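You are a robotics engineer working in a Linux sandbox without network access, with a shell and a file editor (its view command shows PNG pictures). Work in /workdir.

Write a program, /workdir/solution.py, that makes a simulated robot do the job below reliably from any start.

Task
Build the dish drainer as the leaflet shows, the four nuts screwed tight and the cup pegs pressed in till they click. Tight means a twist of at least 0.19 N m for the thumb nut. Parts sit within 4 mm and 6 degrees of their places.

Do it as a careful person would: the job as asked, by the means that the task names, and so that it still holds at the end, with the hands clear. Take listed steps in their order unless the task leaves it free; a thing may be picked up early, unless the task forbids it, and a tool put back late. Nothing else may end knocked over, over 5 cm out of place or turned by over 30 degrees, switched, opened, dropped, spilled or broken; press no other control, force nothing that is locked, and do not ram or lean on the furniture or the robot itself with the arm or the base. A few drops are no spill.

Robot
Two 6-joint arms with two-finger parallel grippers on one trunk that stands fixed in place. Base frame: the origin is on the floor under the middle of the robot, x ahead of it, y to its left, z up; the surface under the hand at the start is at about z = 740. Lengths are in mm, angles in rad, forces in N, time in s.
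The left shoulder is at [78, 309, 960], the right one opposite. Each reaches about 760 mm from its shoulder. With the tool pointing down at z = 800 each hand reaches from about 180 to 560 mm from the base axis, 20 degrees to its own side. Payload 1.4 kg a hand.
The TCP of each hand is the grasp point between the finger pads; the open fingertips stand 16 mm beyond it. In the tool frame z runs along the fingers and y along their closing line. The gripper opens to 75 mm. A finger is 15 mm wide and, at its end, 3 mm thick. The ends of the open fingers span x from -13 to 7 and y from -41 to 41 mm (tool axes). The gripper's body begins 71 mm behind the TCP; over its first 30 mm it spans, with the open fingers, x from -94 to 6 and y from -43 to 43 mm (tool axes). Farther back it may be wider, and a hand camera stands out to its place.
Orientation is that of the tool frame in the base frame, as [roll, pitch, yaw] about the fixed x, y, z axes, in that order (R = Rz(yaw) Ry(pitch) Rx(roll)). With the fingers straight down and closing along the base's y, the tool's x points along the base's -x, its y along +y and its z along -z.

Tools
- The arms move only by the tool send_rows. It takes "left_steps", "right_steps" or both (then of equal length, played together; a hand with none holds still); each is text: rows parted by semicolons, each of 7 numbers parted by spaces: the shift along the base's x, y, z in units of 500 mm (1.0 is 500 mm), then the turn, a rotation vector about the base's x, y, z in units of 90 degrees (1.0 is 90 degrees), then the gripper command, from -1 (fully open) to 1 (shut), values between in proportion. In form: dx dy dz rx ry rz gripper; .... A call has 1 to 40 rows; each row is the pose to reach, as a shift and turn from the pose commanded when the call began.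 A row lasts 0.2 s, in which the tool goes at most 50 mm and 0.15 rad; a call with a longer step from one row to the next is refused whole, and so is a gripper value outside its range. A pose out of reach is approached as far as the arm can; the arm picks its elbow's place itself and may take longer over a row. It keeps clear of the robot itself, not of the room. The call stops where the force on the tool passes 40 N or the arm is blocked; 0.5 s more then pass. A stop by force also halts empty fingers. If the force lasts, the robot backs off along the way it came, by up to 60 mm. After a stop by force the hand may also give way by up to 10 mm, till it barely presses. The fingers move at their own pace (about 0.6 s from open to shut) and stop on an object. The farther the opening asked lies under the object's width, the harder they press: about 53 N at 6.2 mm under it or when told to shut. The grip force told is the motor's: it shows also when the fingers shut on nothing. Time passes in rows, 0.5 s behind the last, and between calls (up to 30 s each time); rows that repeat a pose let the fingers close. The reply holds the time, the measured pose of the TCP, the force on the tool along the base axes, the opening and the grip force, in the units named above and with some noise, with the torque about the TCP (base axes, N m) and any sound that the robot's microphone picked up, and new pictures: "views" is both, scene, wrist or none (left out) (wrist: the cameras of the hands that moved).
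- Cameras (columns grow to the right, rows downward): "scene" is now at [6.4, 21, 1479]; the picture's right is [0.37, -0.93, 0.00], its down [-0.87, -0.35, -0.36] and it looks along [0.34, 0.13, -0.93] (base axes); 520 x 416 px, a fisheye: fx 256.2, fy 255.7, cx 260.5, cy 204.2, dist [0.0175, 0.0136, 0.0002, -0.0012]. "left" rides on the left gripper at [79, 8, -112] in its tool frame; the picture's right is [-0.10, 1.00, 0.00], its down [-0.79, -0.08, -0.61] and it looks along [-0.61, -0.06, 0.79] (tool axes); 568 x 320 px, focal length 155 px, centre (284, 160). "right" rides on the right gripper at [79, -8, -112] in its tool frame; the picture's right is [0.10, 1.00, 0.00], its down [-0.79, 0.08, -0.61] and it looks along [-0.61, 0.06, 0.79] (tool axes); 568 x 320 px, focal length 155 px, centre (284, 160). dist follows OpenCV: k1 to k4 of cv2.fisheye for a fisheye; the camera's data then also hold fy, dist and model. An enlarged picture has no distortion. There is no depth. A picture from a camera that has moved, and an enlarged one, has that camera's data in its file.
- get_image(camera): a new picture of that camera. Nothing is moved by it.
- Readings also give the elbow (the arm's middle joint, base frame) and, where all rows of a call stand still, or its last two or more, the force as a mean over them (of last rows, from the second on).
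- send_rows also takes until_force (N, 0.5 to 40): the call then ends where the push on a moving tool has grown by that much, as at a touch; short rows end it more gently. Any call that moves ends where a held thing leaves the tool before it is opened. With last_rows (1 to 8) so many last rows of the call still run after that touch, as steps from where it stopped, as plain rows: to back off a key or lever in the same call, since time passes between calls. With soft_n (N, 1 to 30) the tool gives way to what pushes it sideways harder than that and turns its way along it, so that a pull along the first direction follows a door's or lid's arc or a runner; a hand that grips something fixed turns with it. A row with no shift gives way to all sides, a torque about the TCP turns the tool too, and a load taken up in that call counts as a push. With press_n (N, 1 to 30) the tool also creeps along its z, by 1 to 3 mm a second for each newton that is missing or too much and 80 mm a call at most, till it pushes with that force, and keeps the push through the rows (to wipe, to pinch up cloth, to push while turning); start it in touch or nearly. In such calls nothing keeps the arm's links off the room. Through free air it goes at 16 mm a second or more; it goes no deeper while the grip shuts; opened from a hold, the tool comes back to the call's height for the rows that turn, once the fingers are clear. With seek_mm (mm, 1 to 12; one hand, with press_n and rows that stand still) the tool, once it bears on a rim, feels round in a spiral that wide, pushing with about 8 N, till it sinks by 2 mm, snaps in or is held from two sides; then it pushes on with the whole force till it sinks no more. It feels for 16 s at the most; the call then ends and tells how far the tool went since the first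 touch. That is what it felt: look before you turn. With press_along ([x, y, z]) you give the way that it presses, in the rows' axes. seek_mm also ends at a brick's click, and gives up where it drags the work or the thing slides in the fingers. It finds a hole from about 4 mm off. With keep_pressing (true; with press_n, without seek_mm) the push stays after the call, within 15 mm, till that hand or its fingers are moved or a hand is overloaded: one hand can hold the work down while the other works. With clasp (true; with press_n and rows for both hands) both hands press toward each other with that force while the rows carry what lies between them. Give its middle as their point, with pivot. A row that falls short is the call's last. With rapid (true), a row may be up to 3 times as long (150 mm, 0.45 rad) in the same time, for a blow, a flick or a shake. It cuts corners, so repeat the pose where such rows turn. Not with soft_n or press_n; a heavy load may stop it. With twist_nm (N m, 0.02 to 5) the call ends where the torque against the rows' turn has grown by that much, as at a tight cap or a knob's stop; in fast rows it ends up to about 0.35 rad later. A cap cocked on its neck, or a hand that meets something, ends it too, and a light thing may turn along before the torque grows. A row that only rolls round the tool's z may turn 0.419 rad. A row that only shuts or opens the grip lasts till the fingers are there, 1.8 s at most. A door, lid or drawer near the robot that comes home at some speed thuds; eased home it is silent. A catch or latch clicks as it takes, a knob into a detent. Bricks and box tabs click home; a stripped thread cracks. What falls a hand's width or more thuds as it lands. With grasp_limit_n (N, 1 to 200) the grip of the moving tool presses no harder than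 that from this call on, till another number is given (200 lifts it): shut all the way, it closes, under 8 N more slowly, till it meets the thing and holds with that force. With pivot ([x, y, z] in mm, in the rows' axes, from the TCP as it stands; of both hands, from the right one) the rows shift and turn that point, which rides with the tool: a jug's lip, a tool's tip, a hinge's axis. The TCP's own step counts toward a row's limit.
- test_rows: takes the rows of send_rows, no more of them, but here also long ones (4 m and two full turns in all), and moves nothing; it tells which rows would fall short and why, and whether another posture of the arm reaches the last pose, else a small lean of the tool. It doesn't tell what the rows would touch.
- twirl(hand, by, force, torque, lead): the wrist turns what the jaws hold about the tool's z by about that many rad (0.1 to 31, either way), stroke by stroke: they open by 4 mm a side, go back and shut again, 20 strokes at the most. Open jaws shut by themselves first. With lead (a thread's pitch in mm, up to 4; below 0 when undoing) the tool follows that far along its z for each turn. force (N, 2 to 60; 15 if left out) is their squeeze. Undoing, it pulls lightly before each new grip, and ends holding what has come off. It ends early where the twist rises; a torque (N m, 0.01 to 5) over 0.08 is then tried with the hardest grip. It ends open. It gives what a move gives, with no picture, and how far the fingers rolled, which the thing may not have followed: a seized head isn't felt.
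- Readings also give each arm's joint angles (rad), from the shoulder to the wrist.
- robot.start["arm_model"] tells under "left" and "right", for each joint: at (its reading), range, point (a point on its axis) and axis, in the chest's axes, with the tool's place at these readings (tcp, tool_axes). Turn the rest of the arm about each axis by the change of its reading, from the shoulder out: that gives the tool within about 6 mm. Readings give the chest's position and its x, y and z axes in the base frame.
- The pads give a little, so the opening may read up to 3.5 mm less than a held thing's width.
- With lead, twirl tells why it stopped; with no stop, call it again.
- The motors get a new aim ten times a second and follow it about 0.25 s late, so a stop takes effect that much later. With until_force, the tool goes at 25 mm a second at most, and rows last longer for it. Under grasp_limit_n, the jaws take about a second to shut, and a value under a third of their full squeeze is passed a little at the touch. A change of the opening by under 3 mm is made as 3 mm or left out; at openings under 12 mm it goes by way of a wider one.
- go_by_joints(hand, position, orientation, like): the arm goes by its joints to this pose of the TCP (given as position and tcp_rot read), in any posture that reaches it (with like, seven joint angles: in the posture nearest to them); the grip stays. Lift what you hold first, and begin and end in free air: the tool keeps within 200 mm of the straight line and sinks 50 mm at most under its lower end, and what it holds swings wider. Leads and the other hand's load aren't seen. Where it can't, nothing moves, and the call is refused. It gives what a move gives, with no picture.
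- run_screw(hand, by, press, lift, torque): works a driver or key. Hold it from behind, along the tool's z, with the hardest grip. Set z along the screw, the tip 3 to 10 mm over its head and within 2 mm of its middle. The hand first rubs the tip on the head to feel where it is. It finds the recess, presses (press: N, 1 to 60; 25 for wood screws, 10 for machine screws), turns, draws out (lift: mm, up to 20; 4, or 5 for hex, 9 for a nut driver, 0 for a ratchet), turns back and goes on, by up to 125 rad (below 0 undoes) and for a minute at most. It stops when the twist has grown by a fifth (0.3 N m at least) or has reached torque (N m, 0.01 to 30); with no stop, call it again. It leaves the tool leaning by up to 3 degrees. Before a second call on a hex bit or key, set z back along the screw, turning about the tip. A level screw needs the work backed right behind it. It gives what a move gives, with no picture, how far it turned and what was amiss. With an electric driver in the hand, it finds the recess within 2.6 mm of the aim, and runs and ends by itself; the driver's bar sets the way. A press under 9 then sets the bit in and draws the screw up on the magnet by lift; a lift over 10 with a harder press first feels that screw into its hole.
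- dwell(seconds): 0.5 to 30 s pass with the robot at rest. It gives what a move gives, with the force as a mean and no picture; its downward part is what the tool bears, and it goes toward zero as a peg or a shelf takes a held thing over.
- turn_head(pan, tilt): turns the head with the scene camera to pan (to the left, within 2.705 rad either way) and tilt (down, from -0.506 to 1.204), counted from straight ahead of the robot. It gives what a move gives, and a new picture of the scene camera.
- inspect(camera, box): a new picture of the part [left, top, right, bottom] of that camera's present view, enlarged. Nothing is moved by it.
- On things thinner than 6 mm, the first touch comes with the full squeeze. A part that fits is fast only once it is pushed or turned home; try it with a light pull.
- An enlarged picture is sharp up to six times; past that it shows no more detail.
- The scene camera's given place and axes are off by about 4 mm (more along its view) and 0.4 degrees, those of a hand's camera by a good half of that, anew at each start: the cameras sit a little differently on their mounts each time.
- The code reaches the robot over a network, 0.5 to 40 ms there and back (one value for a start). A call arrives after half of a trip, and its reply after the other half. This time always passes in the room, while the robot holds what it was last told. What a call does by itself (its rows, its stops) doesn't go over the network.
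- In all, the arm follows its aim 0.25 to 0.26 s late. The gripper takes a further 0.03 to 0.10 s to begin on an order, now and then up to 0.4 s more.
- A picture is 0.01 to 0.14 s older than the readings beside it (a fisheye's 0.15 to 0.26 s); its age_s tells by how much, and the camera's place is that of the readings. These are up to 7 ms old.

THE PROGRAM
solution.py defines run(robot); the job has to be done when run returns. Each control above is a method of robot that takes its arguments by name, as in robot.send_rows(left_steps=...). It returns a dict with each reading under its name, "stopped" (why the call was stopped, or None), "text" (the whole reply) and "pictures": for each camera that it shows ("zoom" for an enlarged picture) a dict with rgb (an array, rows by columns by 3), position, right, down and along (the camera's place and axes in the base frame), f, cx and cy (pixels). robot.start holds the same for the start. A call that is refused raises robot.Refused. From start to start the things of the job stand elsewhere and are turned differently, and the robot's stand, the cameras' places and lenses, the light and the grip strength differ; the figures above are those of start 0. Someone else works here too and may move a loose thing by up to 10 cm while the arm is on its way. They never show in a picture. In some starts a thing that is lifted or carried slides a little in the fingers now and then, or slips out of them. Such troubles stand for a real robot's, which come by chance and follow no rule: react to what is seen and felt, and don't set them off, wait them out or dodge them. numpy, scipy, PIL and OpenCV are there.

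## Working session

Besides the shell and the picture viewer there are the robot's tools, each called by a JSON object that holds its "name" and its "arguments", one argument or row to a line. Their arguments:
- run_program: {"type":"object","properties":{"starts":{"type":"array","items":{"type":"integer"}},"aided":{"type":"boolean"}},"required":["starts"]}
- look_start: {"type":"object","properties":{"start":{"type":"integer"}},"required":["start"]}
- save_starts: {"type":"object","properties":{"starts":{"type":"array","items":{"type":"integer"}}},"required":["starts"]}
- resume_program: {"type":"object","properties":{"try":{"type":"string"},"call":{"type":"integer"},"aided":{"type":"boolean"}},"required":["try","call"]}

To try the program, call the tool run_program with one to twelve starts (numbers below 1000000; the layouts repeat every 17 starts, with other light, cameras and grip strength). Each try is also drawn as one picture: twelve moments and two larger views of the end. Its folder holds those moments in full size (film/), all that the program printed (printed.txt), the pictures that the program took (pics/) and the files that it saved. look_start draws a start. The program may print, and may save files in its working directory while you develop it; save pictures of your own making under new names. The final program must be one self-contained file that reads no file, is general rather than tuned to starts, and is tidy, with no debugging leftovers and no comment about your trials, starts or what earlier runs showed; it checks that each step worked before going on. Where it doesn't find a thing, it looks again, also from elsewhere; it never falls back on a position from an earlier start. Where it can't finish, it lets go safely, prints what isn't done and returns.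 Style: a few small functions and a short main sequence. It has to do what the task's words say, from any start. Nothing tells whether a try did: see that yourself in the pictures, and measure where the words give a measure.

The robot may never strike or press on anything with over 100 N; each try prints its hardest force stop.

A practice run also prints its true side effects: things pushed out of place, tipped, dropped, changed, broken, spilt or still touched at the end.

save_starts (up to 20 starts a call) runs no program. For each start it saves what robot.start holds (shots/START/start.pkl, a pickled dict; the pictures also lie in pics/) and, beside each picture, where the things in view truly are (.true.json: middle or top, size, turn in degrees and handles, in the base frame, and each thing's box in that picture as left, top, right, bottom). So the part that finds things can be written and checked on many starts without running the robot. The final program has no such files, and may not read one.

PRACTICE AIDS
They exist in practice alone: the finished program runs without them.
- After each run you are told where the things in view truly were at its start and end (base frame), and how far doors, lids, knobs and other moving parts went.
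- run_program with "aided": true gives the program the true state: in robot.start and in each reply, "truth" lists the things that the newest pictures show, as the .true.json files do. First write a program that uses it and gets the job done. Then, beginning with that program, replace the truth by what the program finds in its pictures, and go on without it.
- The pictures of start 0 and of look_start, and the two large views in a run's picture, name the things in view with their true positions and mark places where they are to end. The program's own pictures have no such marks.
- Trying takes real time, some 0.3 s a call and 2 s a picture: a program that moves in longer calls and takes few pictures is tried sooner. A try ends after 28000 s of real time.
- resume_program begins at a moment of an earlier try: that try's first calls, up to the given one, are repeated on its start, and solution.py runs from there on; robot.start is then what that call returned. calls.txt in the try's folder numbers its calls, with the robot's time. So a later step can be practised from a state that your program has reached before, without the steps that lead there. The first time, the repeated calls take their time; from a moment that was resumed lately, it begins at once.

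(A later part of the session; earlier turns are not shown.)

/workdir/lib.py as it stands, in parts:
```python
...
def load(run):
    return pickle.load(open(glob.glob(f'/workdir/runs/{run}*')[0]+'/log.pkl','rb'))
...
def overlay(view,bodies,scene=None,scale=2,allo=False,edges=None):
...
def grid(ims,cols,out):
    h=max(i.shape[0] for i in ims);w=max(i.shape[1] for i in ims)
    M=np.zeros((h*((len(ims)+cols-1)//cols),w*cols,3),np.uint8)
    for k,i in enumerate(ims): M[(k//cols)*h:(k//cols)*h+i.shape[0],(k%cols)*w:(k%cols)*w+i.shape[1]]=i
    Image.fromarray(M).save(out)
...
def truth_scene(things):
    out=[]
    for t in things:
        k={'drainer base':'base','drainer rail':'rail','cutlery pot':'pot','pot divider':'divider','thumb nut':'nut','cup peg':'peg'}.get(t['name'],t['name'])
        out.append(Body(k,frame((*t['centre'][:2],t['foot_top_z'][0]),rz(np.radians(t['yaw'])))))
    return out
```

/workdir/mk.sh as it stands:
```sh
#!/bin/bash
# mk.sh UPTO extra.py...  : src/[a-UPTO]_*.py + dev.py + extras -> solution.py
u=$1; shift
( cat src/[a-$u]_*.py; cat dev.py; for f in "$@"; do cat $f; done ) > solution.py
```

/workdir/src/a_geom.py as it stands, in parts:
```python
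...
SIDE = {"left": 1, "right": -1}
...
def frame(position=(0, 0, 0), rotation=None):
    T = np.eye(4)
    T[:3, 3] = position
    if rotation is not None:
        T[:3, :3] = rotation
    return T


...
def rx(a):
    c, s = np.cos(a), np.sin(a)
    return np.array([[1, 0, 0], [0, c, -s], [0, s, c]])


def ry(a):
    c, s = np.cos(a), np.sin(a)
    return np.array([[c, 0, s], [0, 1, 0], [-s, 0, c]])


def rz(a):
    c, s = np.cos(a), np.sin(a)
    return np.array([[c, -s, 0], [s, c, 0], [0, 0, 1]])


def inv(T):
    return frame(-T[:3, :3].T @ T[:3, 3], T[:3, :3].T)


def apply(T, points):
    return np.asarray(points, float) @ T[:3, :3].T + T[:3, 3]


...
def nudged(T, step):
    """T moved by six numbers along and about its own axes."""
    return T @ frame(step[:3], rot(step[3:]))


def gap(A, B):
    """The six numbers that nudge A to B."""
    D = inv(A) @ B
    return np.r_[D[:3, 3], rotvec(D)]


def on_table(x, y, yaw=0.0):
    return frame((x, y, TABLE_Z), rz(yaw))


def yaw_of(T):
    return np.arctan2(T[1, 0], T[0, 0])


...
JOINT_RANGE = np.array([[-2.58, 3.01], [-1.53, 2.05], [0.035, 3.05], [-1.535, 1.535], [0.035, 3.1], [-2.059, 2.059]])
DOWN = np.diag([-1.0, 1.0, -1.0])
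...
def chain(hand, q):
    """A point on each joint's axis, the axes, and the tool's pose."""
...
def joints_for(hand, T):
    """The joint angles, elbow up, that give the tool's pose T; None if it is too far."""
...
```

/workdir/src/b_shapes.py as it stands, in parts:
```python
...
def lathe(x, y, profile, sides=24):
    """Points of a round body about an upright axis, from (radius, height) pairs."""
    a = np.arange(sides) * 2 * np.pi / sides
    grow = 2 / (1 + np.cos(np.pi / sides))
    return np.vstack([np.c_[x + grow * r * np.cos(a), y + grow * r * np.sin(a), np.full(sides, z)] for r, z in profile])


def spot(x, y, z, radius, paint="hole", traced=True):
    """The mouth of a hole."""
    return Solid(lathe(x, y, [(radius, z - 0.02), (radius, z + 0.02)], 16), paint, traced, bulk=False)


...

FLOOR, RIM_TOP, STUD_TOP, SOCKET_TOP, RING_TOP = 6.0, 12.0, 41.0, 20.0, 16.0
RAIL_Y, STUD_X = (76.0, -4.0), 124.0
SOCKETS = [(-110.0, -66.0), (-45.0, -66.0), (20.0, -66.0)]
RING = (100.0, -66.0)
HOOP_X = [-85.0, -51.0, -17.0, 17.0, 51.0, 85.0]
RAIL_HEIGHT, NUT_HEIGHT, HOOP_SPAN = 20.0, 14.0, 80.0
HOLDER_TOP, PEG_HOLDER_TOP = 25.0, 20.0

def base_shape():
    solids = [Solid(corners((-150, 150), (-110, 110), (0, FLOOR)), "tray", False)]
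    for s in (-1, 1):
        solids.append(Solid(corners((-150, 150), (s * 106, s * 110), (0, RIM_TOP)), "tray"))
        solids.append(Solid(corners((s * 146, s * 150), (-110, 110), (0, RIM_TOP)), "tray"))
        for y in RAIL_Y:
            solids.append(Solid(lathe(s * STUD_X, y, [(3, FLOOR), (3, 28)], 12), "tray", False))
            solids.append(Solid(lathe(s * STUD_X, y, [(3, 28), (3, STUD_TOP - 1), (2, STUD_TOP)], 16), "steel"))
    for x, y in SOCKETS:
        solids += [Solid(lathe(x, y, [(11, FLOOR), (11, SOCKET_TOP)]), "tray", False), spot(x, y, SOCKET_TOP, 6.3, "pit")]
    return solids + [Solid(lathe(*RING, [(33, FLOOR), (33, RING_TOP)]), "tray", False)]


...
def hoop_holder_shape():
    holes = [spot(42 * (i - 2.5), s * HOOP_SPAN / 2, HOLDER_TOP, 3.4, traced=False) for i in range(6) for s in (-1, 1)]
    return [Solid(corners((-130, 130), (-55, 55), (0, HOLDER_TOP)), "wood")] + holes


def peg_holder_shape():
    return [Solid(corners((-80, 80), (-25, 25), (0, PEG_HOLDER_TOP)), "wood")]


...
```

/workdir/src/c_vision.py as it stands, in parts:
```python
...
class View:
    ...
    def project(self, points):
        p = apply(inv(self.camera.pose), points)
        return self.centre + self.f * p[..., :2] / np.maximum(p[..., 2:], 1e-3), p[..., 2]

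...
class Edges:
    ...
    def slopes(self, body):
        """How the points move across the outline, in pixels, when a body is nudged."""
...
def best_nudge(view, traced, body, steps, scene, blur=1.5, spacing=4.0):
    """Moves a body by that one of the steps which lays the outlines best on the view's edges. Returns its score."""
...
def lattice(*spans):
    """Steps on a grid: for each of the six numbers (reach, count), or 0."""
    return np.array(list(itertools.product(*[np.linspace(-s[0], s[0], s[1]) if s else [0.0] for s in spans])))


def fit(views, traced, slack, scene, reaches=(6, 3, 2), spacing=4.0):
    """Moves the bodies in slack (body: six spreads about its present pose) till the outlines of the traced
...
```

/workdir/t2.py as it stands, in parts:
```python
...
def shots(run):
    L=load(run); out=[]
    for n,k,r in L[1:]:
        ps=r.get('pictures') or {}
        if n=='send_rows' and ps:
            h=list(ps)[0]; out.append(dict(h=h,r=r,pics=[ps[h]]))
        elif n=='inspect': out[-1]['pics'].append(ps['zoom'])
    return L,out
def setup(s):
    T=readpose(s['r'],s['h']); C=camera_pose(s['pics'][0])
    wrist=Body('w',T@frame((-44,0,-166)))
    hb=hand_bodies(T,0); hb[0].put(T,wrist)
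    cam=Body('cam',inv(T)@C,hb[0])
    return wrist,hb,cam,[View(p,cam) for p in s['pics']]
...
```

View /workdir/v/a.png

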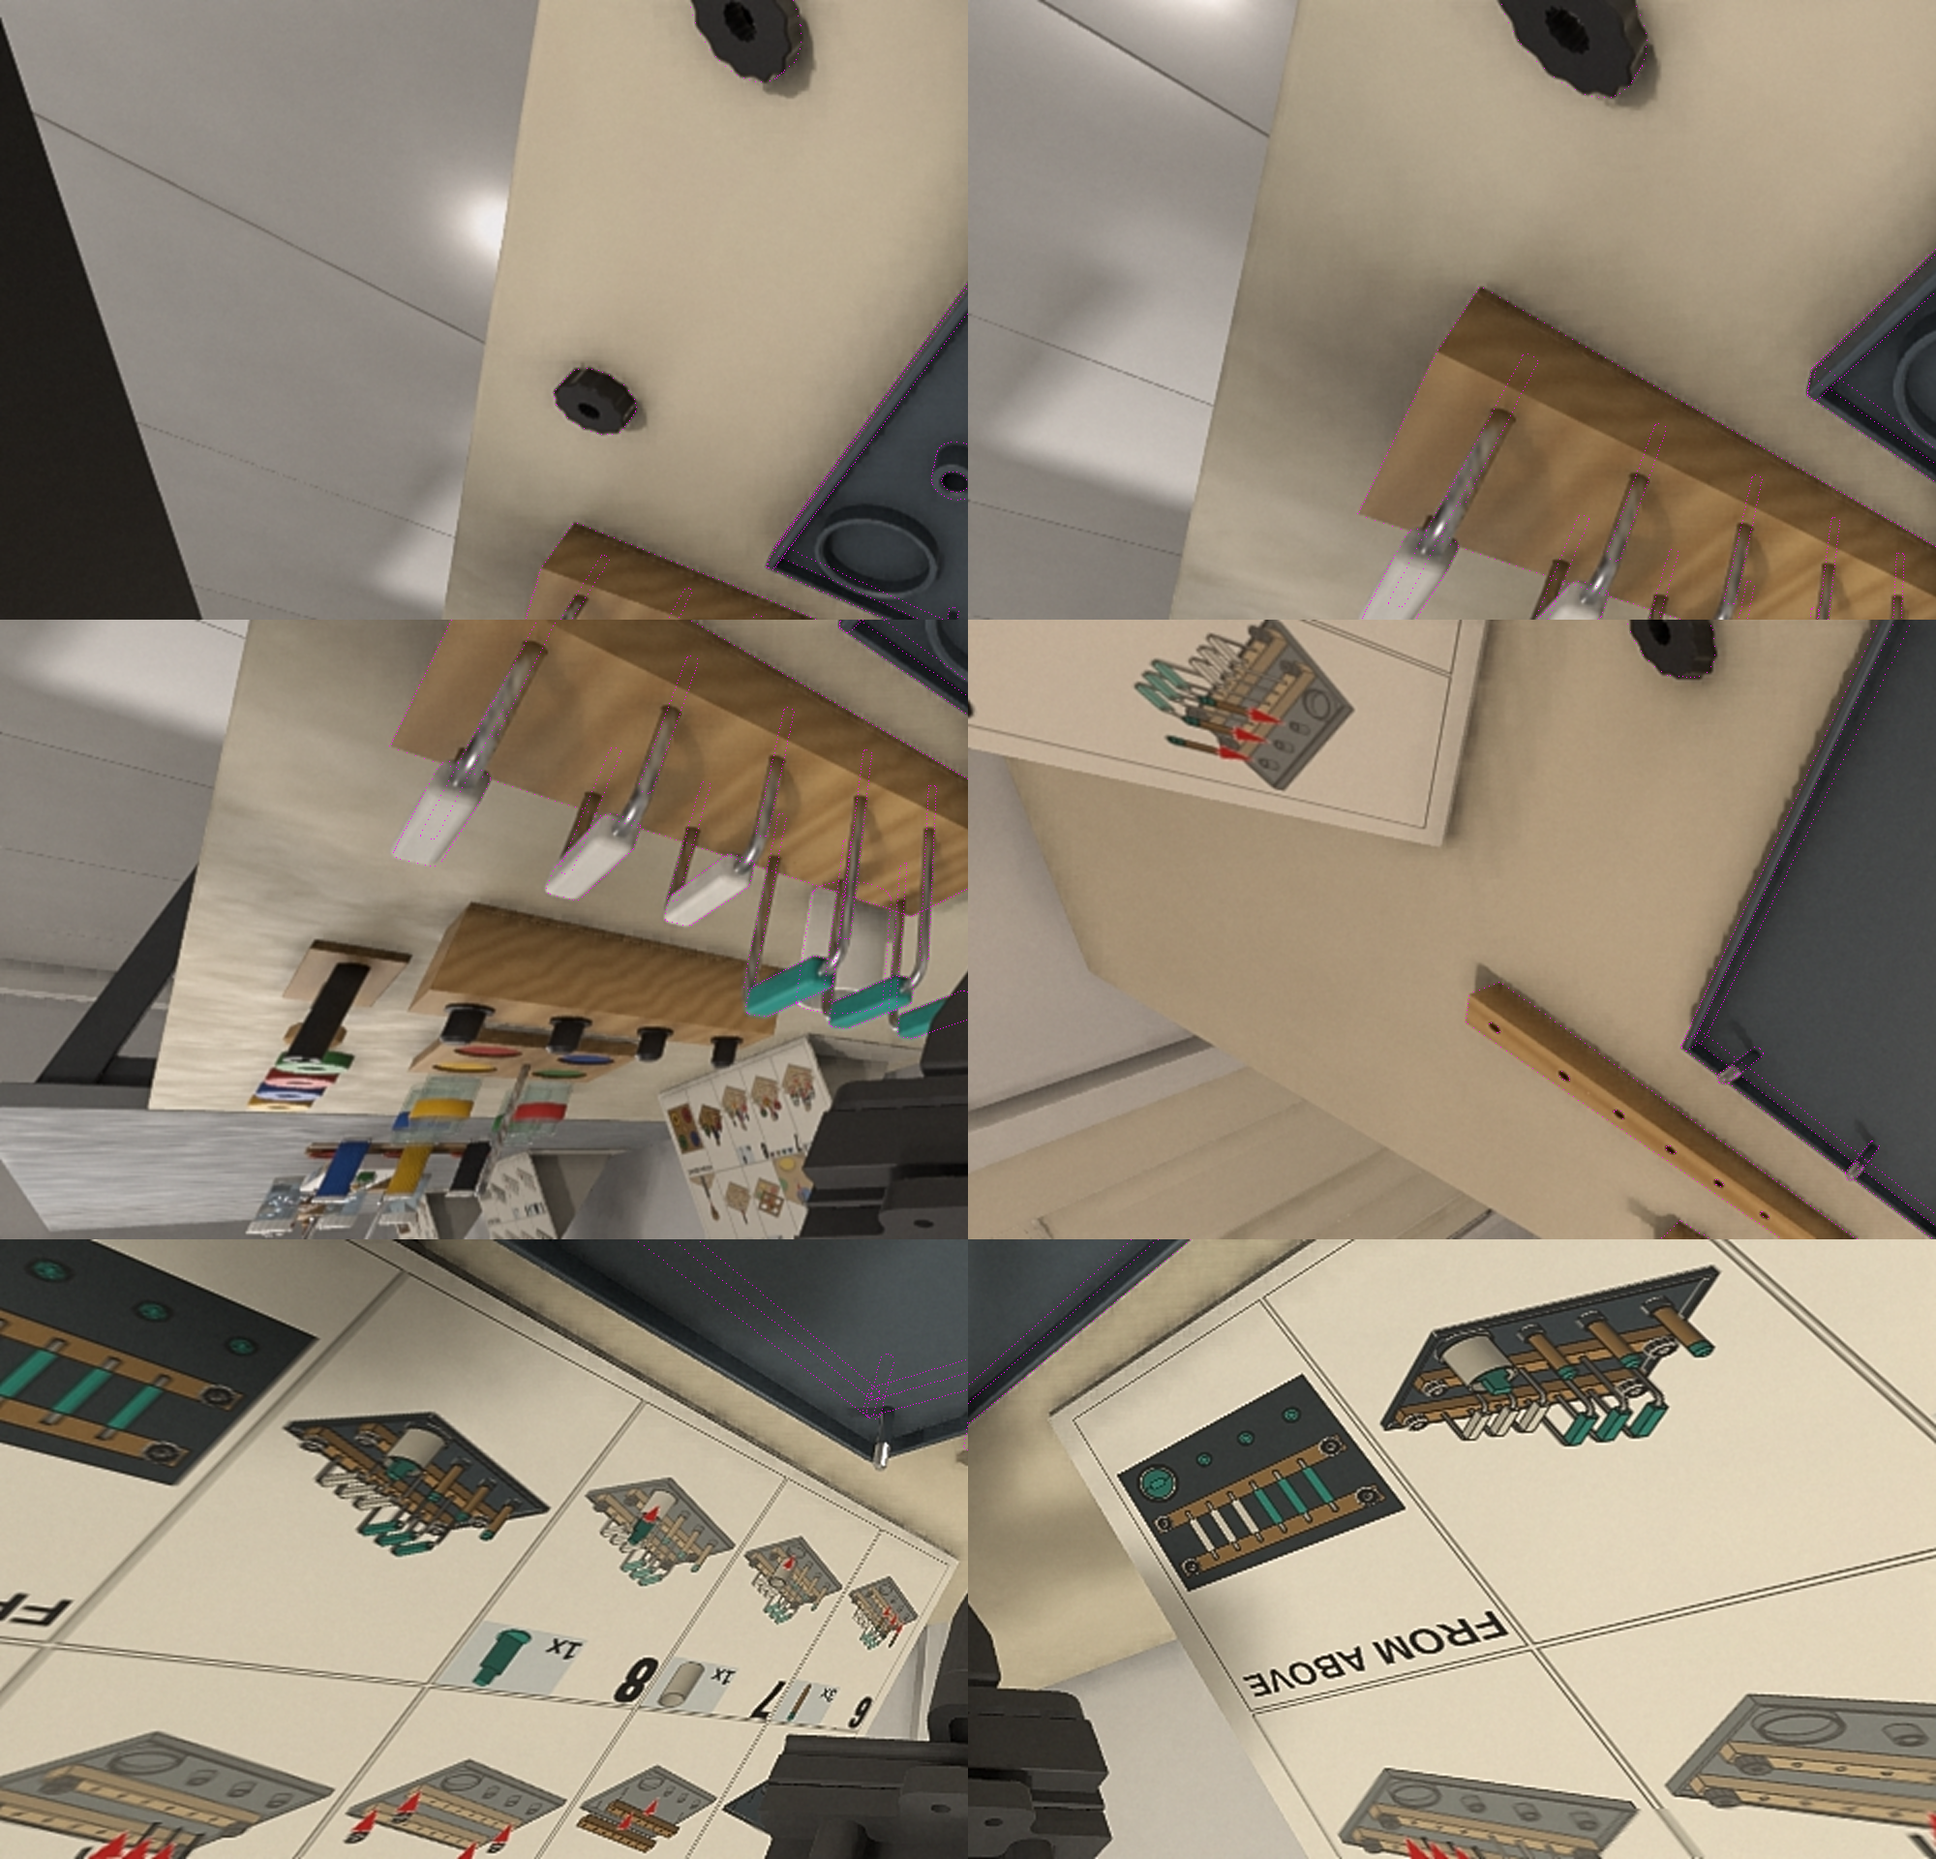

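```bash
cd /workdir; python3 - <<'EOF'
import re
s=open('src/b_shapes.py').read()
s=s.replace('''FLOOR, RIM_TOP, STUD_TOP, SOCKET_TOP, RING_TOP = 6.0, 12.0, 41.0, 20.0, 16.0
RAIL_Y, STUD_X = (76.0, -4.0), 124.0
SOCKETS = [(-110.0, -66.0), (-45.0, -66.0), (20.0, -66.0)]
RING = (100.0, -66.0)''','''FLOOR, RIM_TOP, STUD_TOP, SOCKET_TOP, RING_TOP = 8.0, 16.0, 41.0, 24.0, 20.0
RAIL_Y, STUD_X = (78.0, -2.0), 125.0
SOCKETS = [(-110.0, -66.0), (-45.0, -66.0), (20.0, -66.0)]
RING = (100.0, -66.0)''')
s=s.replace('HOLDER_TOP, PEG_HOLDER_TOP = 25.0, 20.0','HOLDER_TOP, PEG_HOLDER_TOP = 34.0, 20.0').replace('(-130, 130), (-55, 55)','(-125, 125), (-55, 55)').replace('(-80, 80), (-25, 25)','(-80, 80), (-30, 30)').replace('spot(x, y, SOCKET_TOP, 6.3, "pit")','spot(x, y, SOCKET_TOP, 6.2, "pit")')
open('src/b_shapes.py','w').write(s)
EOF
cat > t4.py <<'EOF'
from t2 import *
L,SH=shots('005'); S=truth_scene(L[0][2]['truth']); base=S[0]
EOF
sed -i "s/elif n=='inspect': out\[-1\]/elif n=='inspect' and k['camera']!='scene': out[-1]/" t2.py
cat >> t4.py <<'EOF'
s=SH[1]; wrist,hb,cam,V=setup(s)
best_nudge(V[0],[base],wrist,lattice(0,0,0,(.1,15),(.1,15),(.08,5)),S+hb,blur=2,spacing=6)
fit(V[:1],[base],{wrist:[6,6,6,.05,.05,.05]},S+hb,(6,4,3,2))
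print(fit(V[:1]+V[4:],[base],{wrist:[6,6,6,.05,.05,.05]},S+hb,(6,4,3,2)))
def circ(im,v,x,y,z,r,col,sc=2):
    px=v.project(apply(base.pose,lathe(x,y,[(r,z)],120)))[0]
    for p in px: cv2.circle(im,tuple(((p+.5)*sc-.5).round().astype(int)),1,col,-1)
ims=[]
for v in V[1:]:
    v.rgb=np.clip(v.rgb*1.8,0,255).astype(np.uint8)
    im=overlay(v,[base],allo=True)
    for x,y in SOCKETS: circ(im,v,x,y,24,11,(0,255,0)); circ(im,v,x,y,23,6.2,(255,255,0));circ(im,v,x,y,8,11,(0,255,0))
    circ(im,v,*RING,20,33,(0,255,0));circ(im,v,*RING,20,30,(0,255,0));circ(im,v,*RING,8,29,(255,255,0))
    ims.append(im)
grid([ims[0][:,:900],ims[1][100:,300:900],ims[3][100:,300:900],ims[2][100:,300:900],ims[4][100:,300:900],ims[5][:,200:800]],3,'v/a.png')
EOF
python3 t4.py
```

```text
{<lib.Body object at 0x7f6b9e9146e0>: np.float64(0.9692307692307692)}
```

View /workdir/v/a.png

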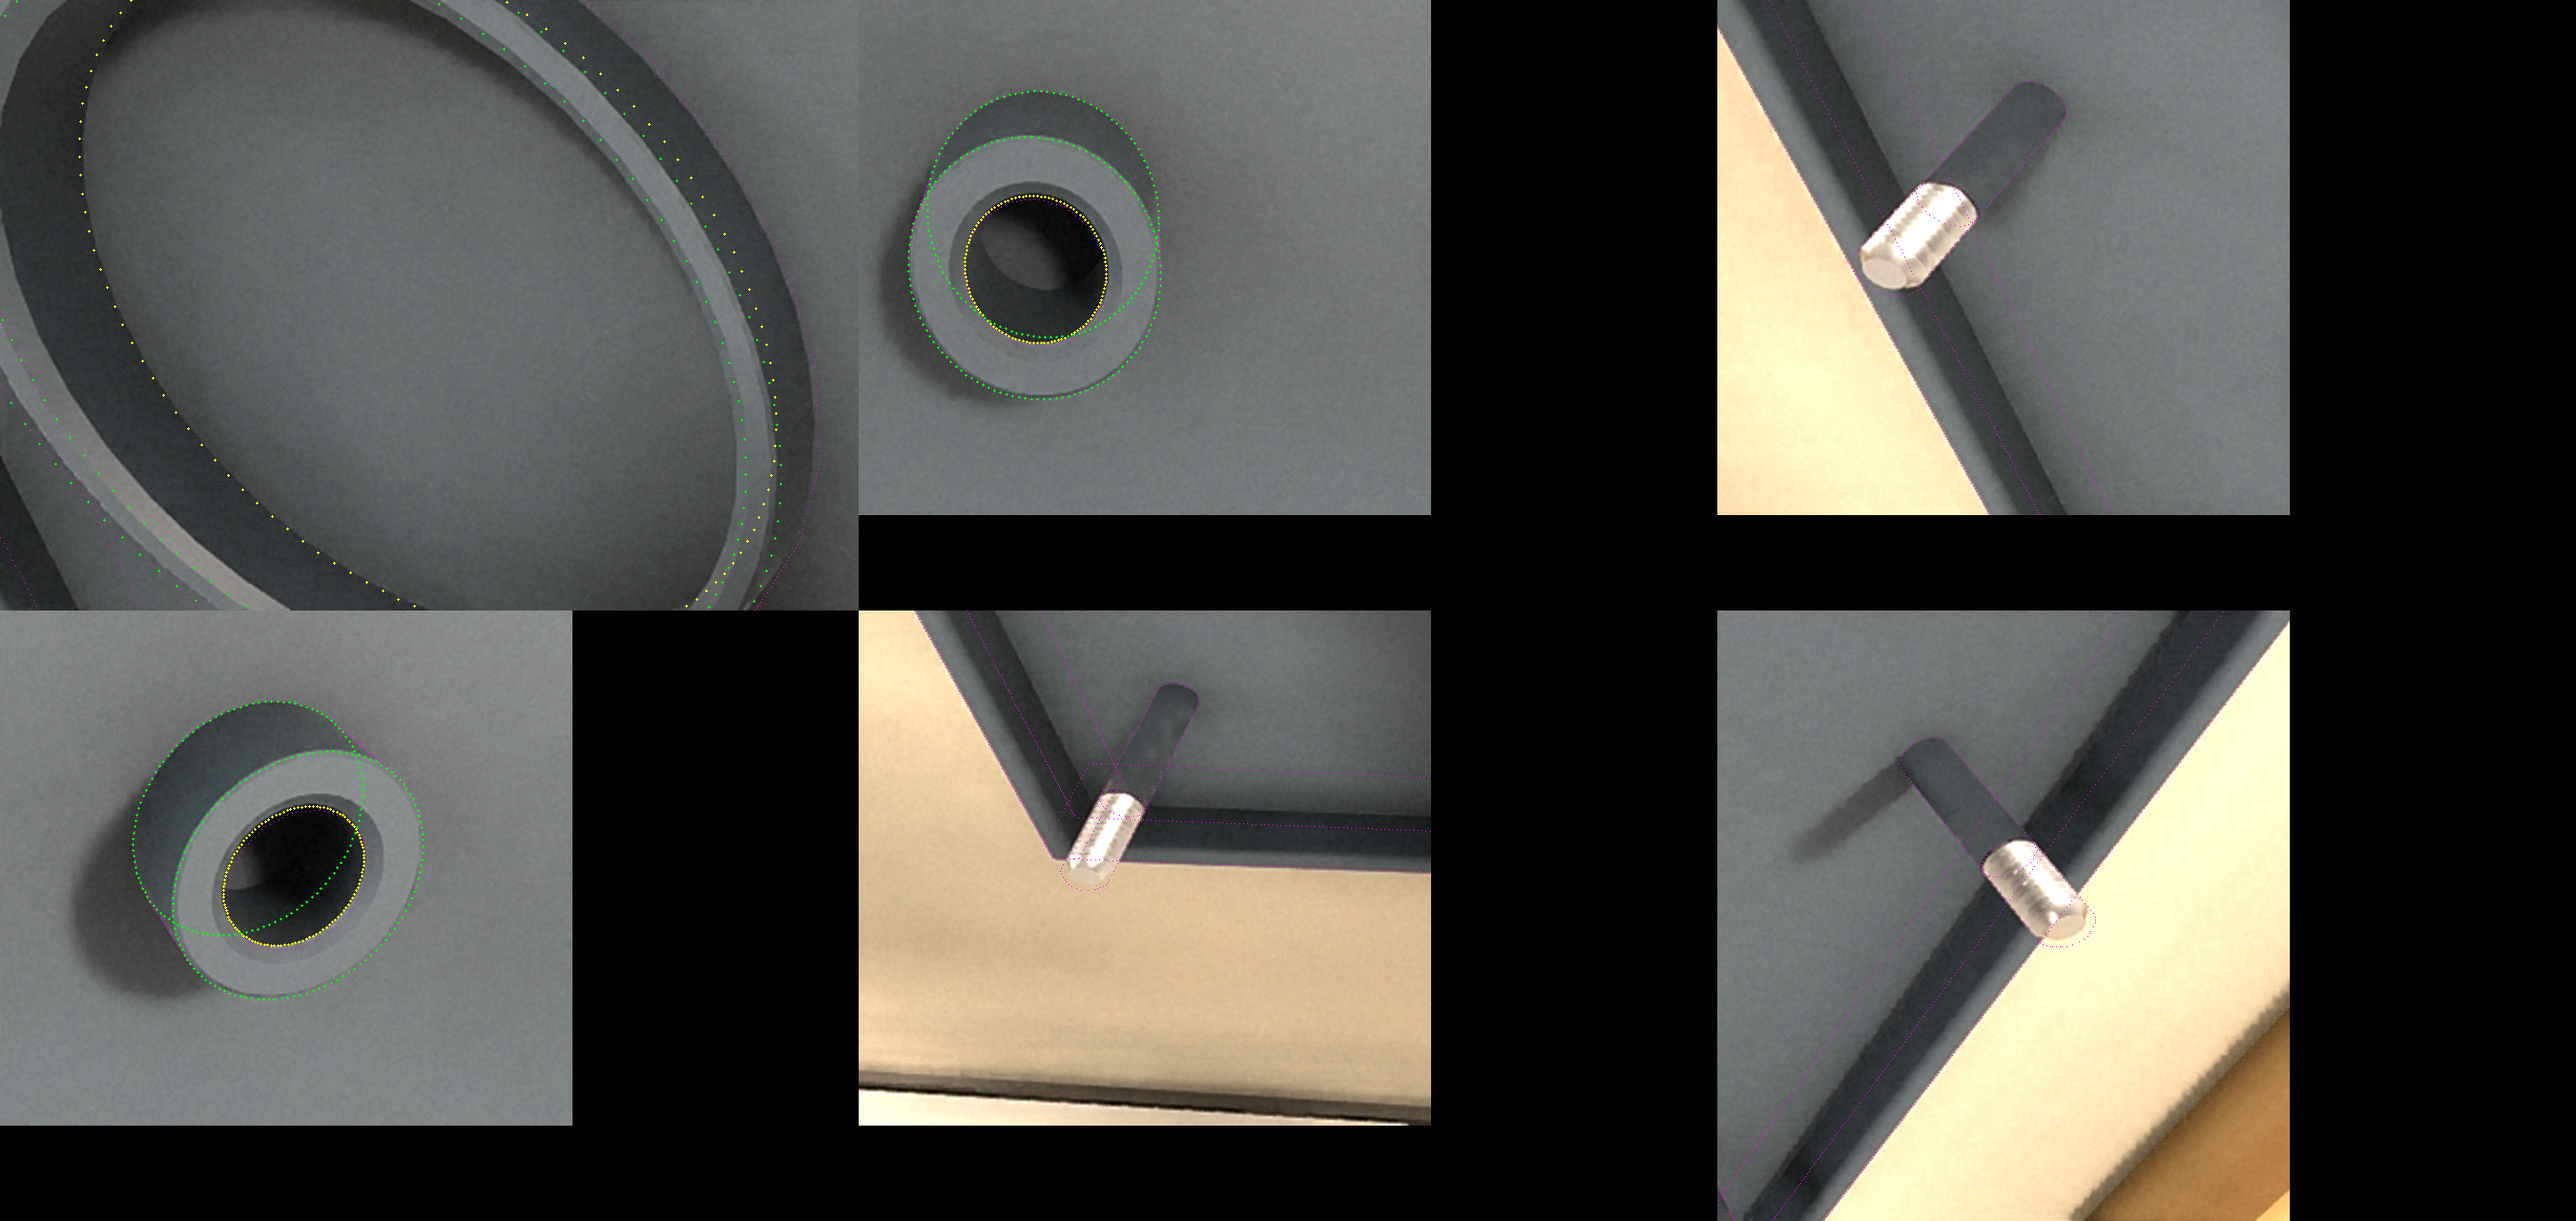

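```bash
cd /workdir; python3 - <<'EOF'
s=open('src/b_shapes.py').read()
s=s.replace('8.0, 16.0, 41.0, 24.0, 20.0','8.0, 16.0, 40.0, 24.0, 18.0').replace('spot(x, y, SOCKET_TOP, 6.2, "pit")','spot(x, y, SOCKET_TOP - 1, 6.3, "pit")').replace('[(11, FLOOR), (11, SOCKET_TOP)]','[(11, FLOOR), (11, SOCKET_TOP - 1)]')
open('src/b_shapes.py','w').write(s)
EOF
cat > t5.py <<'EOF'
from t2 import *
out={}
for run in ['007_start0','007_start13','007_start9']:
    L,SH=shots(run); S=truth_scene(L[0][2]['truth']); base=S[0]
    prev={}
    for i,(n,k,r) in enumerate(L):
        if n=='send_rows': prev[id(r)]=[x[2] for x in L[:i] if x[0] in('send_rows','start')][-1]
    for s in SH:
        wrist,hb,cam,V=setup(s); T0=hb[0].pose
        sc=best_nudge(V[0],[base],wrist,lattice(0,0,0,(.1,15),(.1,15),(.08,5)),S+hb,blur=2,spacing=6)
        sh=fit(V[:1],[base],{wrist:[8,8,8,.05,.05,.05]},S+hb,(6,4,3,2))[base]
        if len(V)>1: sh=fit(V,[base],{wrist:[8,8,8,.05,.05,.05]},S+hb,(4,3,2))[base]
        J=np.vstack([e.slopes(hb[0])[e.good]*0 +(-1)*e.slopes(hb[0])[e.good] for e in fit.edges])
        h=s['h']; q=lambda r:np.delete(r[h+'_joint angles'],2)
        out.setdefault((run,h),[]).append(dict(T0=T0,T=hb[0].pose,sh=sh,H=J.T@J,q=joints_for(h,T0),qp=q(prev[id(s['r'])]),base=base.pose))
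pickle.dump(out,open('v/err.pkl','wb'))
EOF
python3 t5.py; cat > t6.py <<'EOF'
from lib import *
from scipy.optimize import least_squares
D=pickle.load(open('v/err.pkl','rb'))
def torques(h,q):
    P,A,T=chain(h,q)
    coms=[((P[1]+P[2])/2,1.3,1),((P[2]+P[3])/2,1.0,2),(P[4],0.45,3),(apply(T,(-44,0,-150)),.4,4),(apply(T,(-40,0,-85)),.7,5)]
    return np.array([sum(m*np.cross(c-P[j],(0,0,-9.81e-3))@A[j] for c,m,l in coms if l>=j) for j in range(6)])
def model(x,h,d,use):
    t=torques(h,d['q'])
    dq=x[0:6]+use[0]*x[6:12]*t+use[1]*x[12:18]*np.tanh(t/0.03)+use[2]*x[18:24]*np.tanh((d['q']-d['qp'])/.01)+use[3]*x[36:42]*(d['q']-[.6,.7,1.3,1,1.57,0])
    T=chain(h,d['q']+dq)[2]
    return nudged(np.eye(4),np.r_[x[30:33]*100,x[33:36]])@nudged(T,np.r_[x[24:27]*100,x[27:30]])
np.set_printoptions(precision=1)
for (run,h),ds in D.items():
    ds=[d for d in ds if d['sh']>.85]
    Ws=[np.linalg.cholesky(np.linalg.inv(np.linalg.inv(d['H']*.1+1e-6*np.eye(6))+np.diag([.3]*3+[.001]*3)**2)).T for d in ds]
    for use in [(0,0,0,0),(1,0,0,0),(1,1,0,0),(1,1,1,0),(1,1,1,1)]:
        sp=np.r_[[.03]*6,[.03]*6,[.01]*6,[.01]*6,[.02]*3,[.004]*3,[.03]*3,.002,.002,.01,[.02]*6]
        f=lambda x:np.concatenate([W@gap(model(x,h,d,use),d['T']) for W,d in zip(Ws,ds)]+[x/sp])
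        r=least_squares(f,np.zeros(42),loss='soft_l1'); x=r.x
        g=np.array([gap(model(x,h,d,use),d['T']) for d in ds])
        print(run,h,len(ds),use,'cost %.0f'%r.cost,'med mm',np.median(abs(g[:,:3]),0),'mrad',np.median(abs(g[:,3:]),0)*1e3)
        if use==(1,1,1,0): print('    off',x[:6]*1e3,'flex',x[6:12]*1e3,'\n    play',x[12:18]*1e3,'dir',x[18:24]*1e3,'cam',x[24:27]*100,x[27:30]*1e3)
EOF
python3 t6.py
```

```text
007_start0 left 25 (0, 0, 0, 0) cost 63 med mm [0.9 0.7 0.7] mrad [1.4 3.8 2.2]
007_start0 left 25 (1, 0, 0, 0) cost 57 med mm [0.8 0.5 0.4] mrad [1.6 3.2 2.1]
007_start0 left 25 (1, 1, 0, 0) cost 55 med mm [0.6 0.6 0.5] mrad [1.9 3.2 2. ]
007_start0 left 25 (1, 1, 1, 0) cost 54 med mm [0.7 0.5 0.5] mrad [1.9 3.4 1.8]
    off [  7.7 -11.1   0.1 -16.2  31.7  -8.3] flex [ -0.    1.5   0.    4.7 -11.1   0.9] 
    play [ 0.  -1.2  0.   0.6  3.2  3.7] dir [-1.3  0.5  0.2  1.3  3.6 -0.8] cam [-0.4  1.1  2.5] [ 4.4 -5.1 -0. ]
007_start0 left 25 (1, 1, 1, 1) cost 53 med mm [0.6 0.5 0.5] mrad [2.1 3.1 1.8]
007_start0 right 23 (0, 0, 0, 0) cost 63 med mm [0.5 0.8 0.8] mrad [4.1 1.8 1.6]
007_start0 right 23 (1, 0, 0, 0) cost 61 med mm [0.5 0.8 0.8] mrad [4.5 2.4 1.8]
007_start0 right 23 (1, 1, 0, 0) cost 59 med mm [0.5 0.8 0.8] mrad [4.3 2.  2.1]
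007_start0 right 23 (1, 1, 1, 0) cost 58 med mm [0.6 0.8 0.8] mrad [3.9 2.1 2. ]
    off [ 12.   -8.   13.1 -51.4   2.9  16.9] flex [ 0.   1.  -3.   4.6  5.3  1.7] 
    play [-0.  -0.9  1.3  0.7 -0.6  7.9] dir [-1.3  0.3  1.1  2.8  5.5  0.6] cam [-2.7 -0.3 -0.2] [-2.6 -3.   0.3]
007_start0 right 23 (1, 1, 1, 1) cost 57 med mm [0.6 0.8 0.7] mrad [3.8 2.3 2.2]
007_start13 left 22 (0, 0, 0, 0) cost 76 med mm [0.8 1.1 0.8] mrad [4.  4.2 2.7]
007_start13 left 22 (1, 0, 0, 0) cost 69 med mm [0.8 1.  0.7] mrad [4.1 3.8 2.2]
007_start13 left 22 (1, 1, 0, 0) cost 67 med mm [0.8 1.1 0.7] mrad [4.1 4.1 1.8]
007_start13 left 22 (1, 1, 1, 0) cost 66 med mm [0.8 1.  0.6] mrad [4.1 3.9 2.1]
    off [ -8.9 -18.2  13.9  47.5 -10.5  24.3] flex [-0.   1.1 -3.3  9.5 -0.7 -2. ] 
    play [  0.   -1.8   1.4   0.4  -0.1 -10.8] dir [-1.2  1.1  1.4 -2.9 -1.   3.6] cam [-1.1 -0.9 -1.7] [ 2.5 -4.7 -0.2]
007_start13 left 22 (1, 1, 1, 1) cost 61 med mm [0.8 1.  0.6] mrad [5.5 4.1 1.8]
007_start13 right 15 (0, 0, 0, 0) cost 64 med mm [1.  0.5 0.7] mrad [3.9 9.1 2.9]
007_start13 right 15 (1, 0, 0, 0) cost 59 med mm [1.2 0.4 0.6] mrad [3.8 8.2 3. ]
007_start13 right 15 (1, 1, 0, 0) cost 58 med mm [1.1 0.4 0.6] mrad [3.7 8.1 2.3]
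007_start13 right 15 (1, 1, 1, 0) cost 51 med mm [1.  0.5 0.7] mrad [2.9 7.4 2.9]
    off [-17.    8.8  25.1  75.   22.2  40.1] flex [-0.   0.2 -3.2 16.7  6.2  2.3] 
    play [-0.   0.9  2.2 -0.2  0.7 16.1] dir [ -6.9  -2.1   1.4   0.2 -18.7   4.5] cam [ 3.2  0.3 -2.9] [-0.7 -0.3  0.4]
007_start13 right 15 (1, 1, 1, 1) cost 48 med mm [0.9 0.7 1. ] mrad [3.1 6.9 1.7]
007_start9 left 17 (0, 0, 0, 0) cost 95 med mm [0.8 1.  1.4] mrad [6.2 5.2 1.3]
007_start9 left 17 (1, 0, 0, 0) cost 79 med mm [0.9 0.9 1.1] mrad [5.8 5.2 1.3]
007_start9 left 17 (1, 1, 0, 0) cost 77 med mm [0.8 0.9 0.9] mrad [5.1 4.5 1.5]
007_start9 left 17 (1, 1, 1, 0) cost 74 med mm [0.7 0.8 0.8] mrad [5.2 5.5 2.5]
    off [ -8.2  -9.    3.6  35.  -29.6  40.3] flex [ 0.   1.9  3.5 19.4 47.9  0.7] 
    play [ 0.  -1.   0.4 -0.6 -2.8  2.7] dir [-2.5  4.6  0.4 -2.6 -6.   1. ] cam [ 2.2  1.6 -3. ] [-6.7  4.2 -0.7]
007_start9 left 17 (1, 1, 1, 1) cost 72 med mm [0.7 0.8 0.7] mrad [5.  5.  1.8]
007_start9 right 19 (0, 0, 0, 0) cost 59 med mm [0.5 1.1 1.5] mrad [3.5 7.7 1.4]
007_start9 right 19 (1, 0, 0, 0) cost 56 med mm [0.6 1.1 1.5] mrad [3.9 3.7 1.4]
007_start9 right 19 (1, 1, 0, 0) cost 55 med mm [0.6 1.1 1.6] mrad [4.1 3.6 1.2]
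007_start9 right 19 (1, 1, 1, 0) cost 49 med mm [0.6 1.  1.7] mrad [4.  4.3 1.2]
    off [  7.9   0.4  15.7 -46.3  -4.4  24.1] flex [-0.   0.6 -4.5  6.3 15.5 -0.1] 
    play [ 0.   0.   1.6  1.7  0.  -0.4] dir [-2.7 -4.   4.9  4.1 -6.1 -6.4] cam [ 2.9  2.  -1.9] [-5.2 -9.9  0.1]
007_start9 right 19 (1, 1, 1, 1) cost 47 med mm [0.4 1.  1.8] mrad [3.5 5.  1.6]
```

```bash
cd /workdir
cat > t7.py <<'EOF'
from lib import *
import json
def tool(p,yaw=0,tilt=0,roll=0): return frame(p,rz(yaw)@ry(-tilt)@rx(roll)@DOWN)
def ok(h,T,m=0.1):
    q=joints_for(h,T)
    return q is not None and (q>JOINT_RANGE[:,0]+m).all() and (q<JOINT_RANGE[:,1]-m).all() and q[2]>0.6
def mintilt(pts,yaws,tilts,hands=SIDE,lift=25,span=(0,)):
    for t in sorted(tilts,key=abs):
        for h in hands:
            for p in pts:
                for y in yaws:
                    if all(ok(h,tool(p+[0,0,dz],y+s,np.radians(t))) for dz in (0,lift) for s in span): return '%s%d'%(h[0],t)
    return '--'
def report(B):
    a=yaw_of(B); r=[]
    T=range(-20,41,5)
    r.append('rail '+' '.join(mintilt([apply(B,(g,y,26)) for g in(-40,-20,0,20,40)],[a,a+np.pi],range(-20,36,5),['left'])+'/'+mintilt([apply(B,(g,y,26)) for g in(-40,-20,0,20,40)],[a,a+np.pi],range(-20,36,5),['right']) for y in RAIL_Y))
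    r.append('nut '+' '.join(mintilt([apply(B,(x,y,45))],np.arange(0,6.28,.3),T,span=(-.5,0,.5)) for x in(-125,125) for y in RAIL_Y))
    r.append('hoop '+' '.join(mintilt([apply(B,(x,38,(125 if x<0 else 90)))],[a+np.pi/2,a-np.pi/2],T,['right'],30) for x in HOOP_X))
    r.append('peg '+' '.join(mintilt([apply(B,(x,y,95))],np.arange(0,6.28,.3),T,['left'],30) for x,y in SOCKETS))
    r.append('pot '+mintilt([apply(B,(*RING,75))],np.arange(0,6.28,.3),T,['right'],30))
    r.append('div '+mintilt([apply(B,(*RING,105))],[a,a+np.pi],T,['right'],90))
    return ' | '.join(r)
for s in range(17):
    t=[t for t in json.load(open(f'shots/{s}/pics/000_scene.true.json'))['things']+json.load(open(f'shots/{s}/pics/000_left.true.json'))['things'] if t['name']=='drainer base'][0]
    print(s,t['centre'][:2],t['yaw'],report(on_table(*t['centre'][:2],np.radians(t['yaw']))))
for x in (340,370,400,430,460):
  for y,a in ((0,-90),(0,180),(0,90)): print(x,y,a,report(on_table(x,y,np.radians(a))))
EOF
python3 t7.py
```

```text
0 [475.0, -50.0] -90.0 rail --/r0 l10/r0 | nut l20 l0 r10 r0 | hoop r30 r25 r20 r15 r10 r5 | peg l0 l0 l0 | pot r0 | div r0
1 [505.0, -83.0] -91.0 rail --/r-15 l30/r0 | nut l30 l10 r15 r0 | hoop r35 r30 r25 r15 r15 r10 | peg l0 l0 l-20 | pot r0 | div r0
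2 [552.0, 50.0] -92.0 rail --/-- l0/r35 | nut l30 l10 r40 r20 | hoop -- -- -- -- r40 r35 | peg l0 l0 l0 | pot r0 | div r20
3 [547.0, -23.0] 174.0 rail l35/r0 l20/r15 | nut -- -- r0 l0 | hoop -- -- r40 r20 r10 r0 | peg -- l35 l-10 | pot r-5 | div r30
4 [530.0, 57.0] -83.0 rail --/-- l5/r-20 | nut l20 l0 r40 r20 | hoop -- -- -- r40 r35 r35 | peg l0 l0 l0 | pot r0 | div r-5
5 [529.0, 60.0] -89.0 rail --/-- l0/r30 | nut l25 l0 r35 r15 | hoop -- -- -- r40 r35 r30 | peg l0 l0 l0 | pot r0 | div r15
6 [506.0, 8.0] 83.0 rail l0/r0 l0/r10 | nut r0 r0 l0 l5 | hoop r5 r10 r15 r20 r30 r40 | peg -- l35 l30 | pot -- | div --
7 [454.0, -39.0] -90.0 rail l30/r0 l0/r0 | nut l15 l0 r0 r0 | hoop r30 r25 r20 r10 r5 r0 | peg l0 l0 l0 | pot r0 | div r0
8 [489.0, 100.0] -94.0 rail l-10/-- l0/r25 | nut l15 l0 r25 r5 | hoop -- -- -- -- r35 r30 | peg l0 l0 l0 | pot r0 | div r10
9 [364.0, 50.0] -91.0 rail l0/r0 l0/r0 | nut l0 l0 r0 l0 | hoop r35 r25 r15 r5 r0 r0 | peg l0 l0 l0 | pot r0 | div r0
10 [535.0, -16.0] -87.0 rail --/-- l25/r0 | nut l30 l5 r30 r5 | hoop -- -- r40 r30 r30 r25 | peg l0 l0 l-10 | pot r0 | div r0
11 [464.0, -30.0] -89.0 rail l30/r0 l0/r0 | nut l15 l0 r5 r0 | hoop r35 r25 r20 r15 r10 r5 | peg l0 l0 l0 | pot r0 | div r0
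12 [474.0, -48.0] -89.0 rail --/r0 l10/r0 | nut l20 l0 r10 r0 | hoop r30 r25 r20 r15 r10 r5 | peg l0 l0 l0 | pot r0 | div r0
13 [441.0, 44.0] -90.0 rail l0/r25 l0/r0 | nut l0 l0 r10 r0 | hoop -- r40 r30 r20 r15 r10 | peg l0 l0 l0 | pot r0 | div r0
14 [575.0, -52.0] -88.0 rail --/-- --/r-20 | nut -- l25 r40 r15 | hoop -- -- r40 r35 r35 r30 | peg l0 l-15 l30 | pot r0 | div r-5
15 [538.0, 5.0] -179.0 rail l30/r5 l15/r15 | nut -- -- r0 l0 | hoop -- -- -- r-10 r10 r0 | peg l40 l30 l0 | pot r-5 | div r30
16 [449.0, -42.0] -90.0 rail l30/r0 l0/r0 | nut l10 l0 r0 r0 | hoop r30 r20 r15 r10 r5 r0 | peg l0 l0 l0 | pot r0 | div r0
340 0 -90 rail l0/r0 l0/r0 | nut l0 l0 r0 r0 | hoop r15 r5 r0 r0 r0 r0 | peg l0 l0 l0 | pot r0 | div r0
340 0 180 rail l0/r0 l0/r0 | nut r0 l5 l0 l0 | hoop r0 r0 r0 r0 r0 r0 | peg l0 l0 l0 | pot r0 | div r0
340 0 90 rail l0/r0 l0/r0 | nut l0 r0 l0 l0 | hoop r0 r0 r0 r0 r0 r0 | peg l-10 l0 l0 | pot r-5 | div r30
370 0 -90 rail l0/r0 l0/r0 | nut l0 l0 r0 r0 | hoop r20 r15 r5 r0 r0 r0 | peg l0 l0 l0 | pot r0 | div r0
370 0 180 rail l0/r0 l0/r0 | nut r0 l15 l0 l0 | hoop r5 r0 r0 r0 r0 r0 | peg l0 l0 l0 | pot r0 | div r0
370 0 90 rail l0/r0 l0/r0 | nut l0 r0 l0 l0 | hoop r0 r0 r0 r0 r0 r0 | peg l-20 l0 l0 | pot r-15 | div r35
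400 0 -90 rail l0/r0 l0/r0 | nut l0 l0 r0 r0 | hoop r25 r20 r10 r0 r0 r0 | peg l0 l0 l0 | pot r0 | div r0
400 0 180 rail l0/r0 l0/r0 | nut r10 l20 l0 l0 | hoop r15 r5 r0 r0 r0 r0 | peg l0 l0 l0 | pot r0 | div r5
400 0 90 rail l0/r0 l0/r0 | nut r0 r0 l0 l0 | hoop r0 r0 r0 r0 r0 r5 | peg l30 l-10 l0 | pot r25 | div r40
430 0 -90 rail l10/r10 l0/r0 | nut l0 l0 r0 r0 | hoop r35 r25 r20 r10 r5 r0 | peg l0 l0 l0 | pot r0 | div r0
430 0 180 rail l5/r0 l0/r0 | nut r20 l30 l0 l0 | hoop r-15 r15 r5 r0 r0 r0 | peg l-10 l0 l0 | pot r0 | div r10
430 0 90 rail l0/r0 l0/r0 | nut r0 r0 l0 l0 | hoop r0 r0 r0 r0 r5 r15 | peg l35 l25 l-5 | pot r30 | div --
460 0 -90 rail l-10/r-10 l0/r0 | nut l10 l0 r10 r0 | hoop r40 r30 r25 r15 r10 r10 | peg l0 l0 l0 | pot r0 | div r0
460 0 180 rail l15/r0 l0/r0 | nut r25 l35 l0 l0 | hoop r-20 r-15 r10 r0 r0 r0 | peg l25 l0 l0 | pot r0 | div r15
460 0 90 rail l0/r0 l0/r0 | nut r0 r0 l0 l0 | hoop r0 r0 r5 r5 r10 r20 | peg l40 l30 l-15 | pot r35 | div --
```

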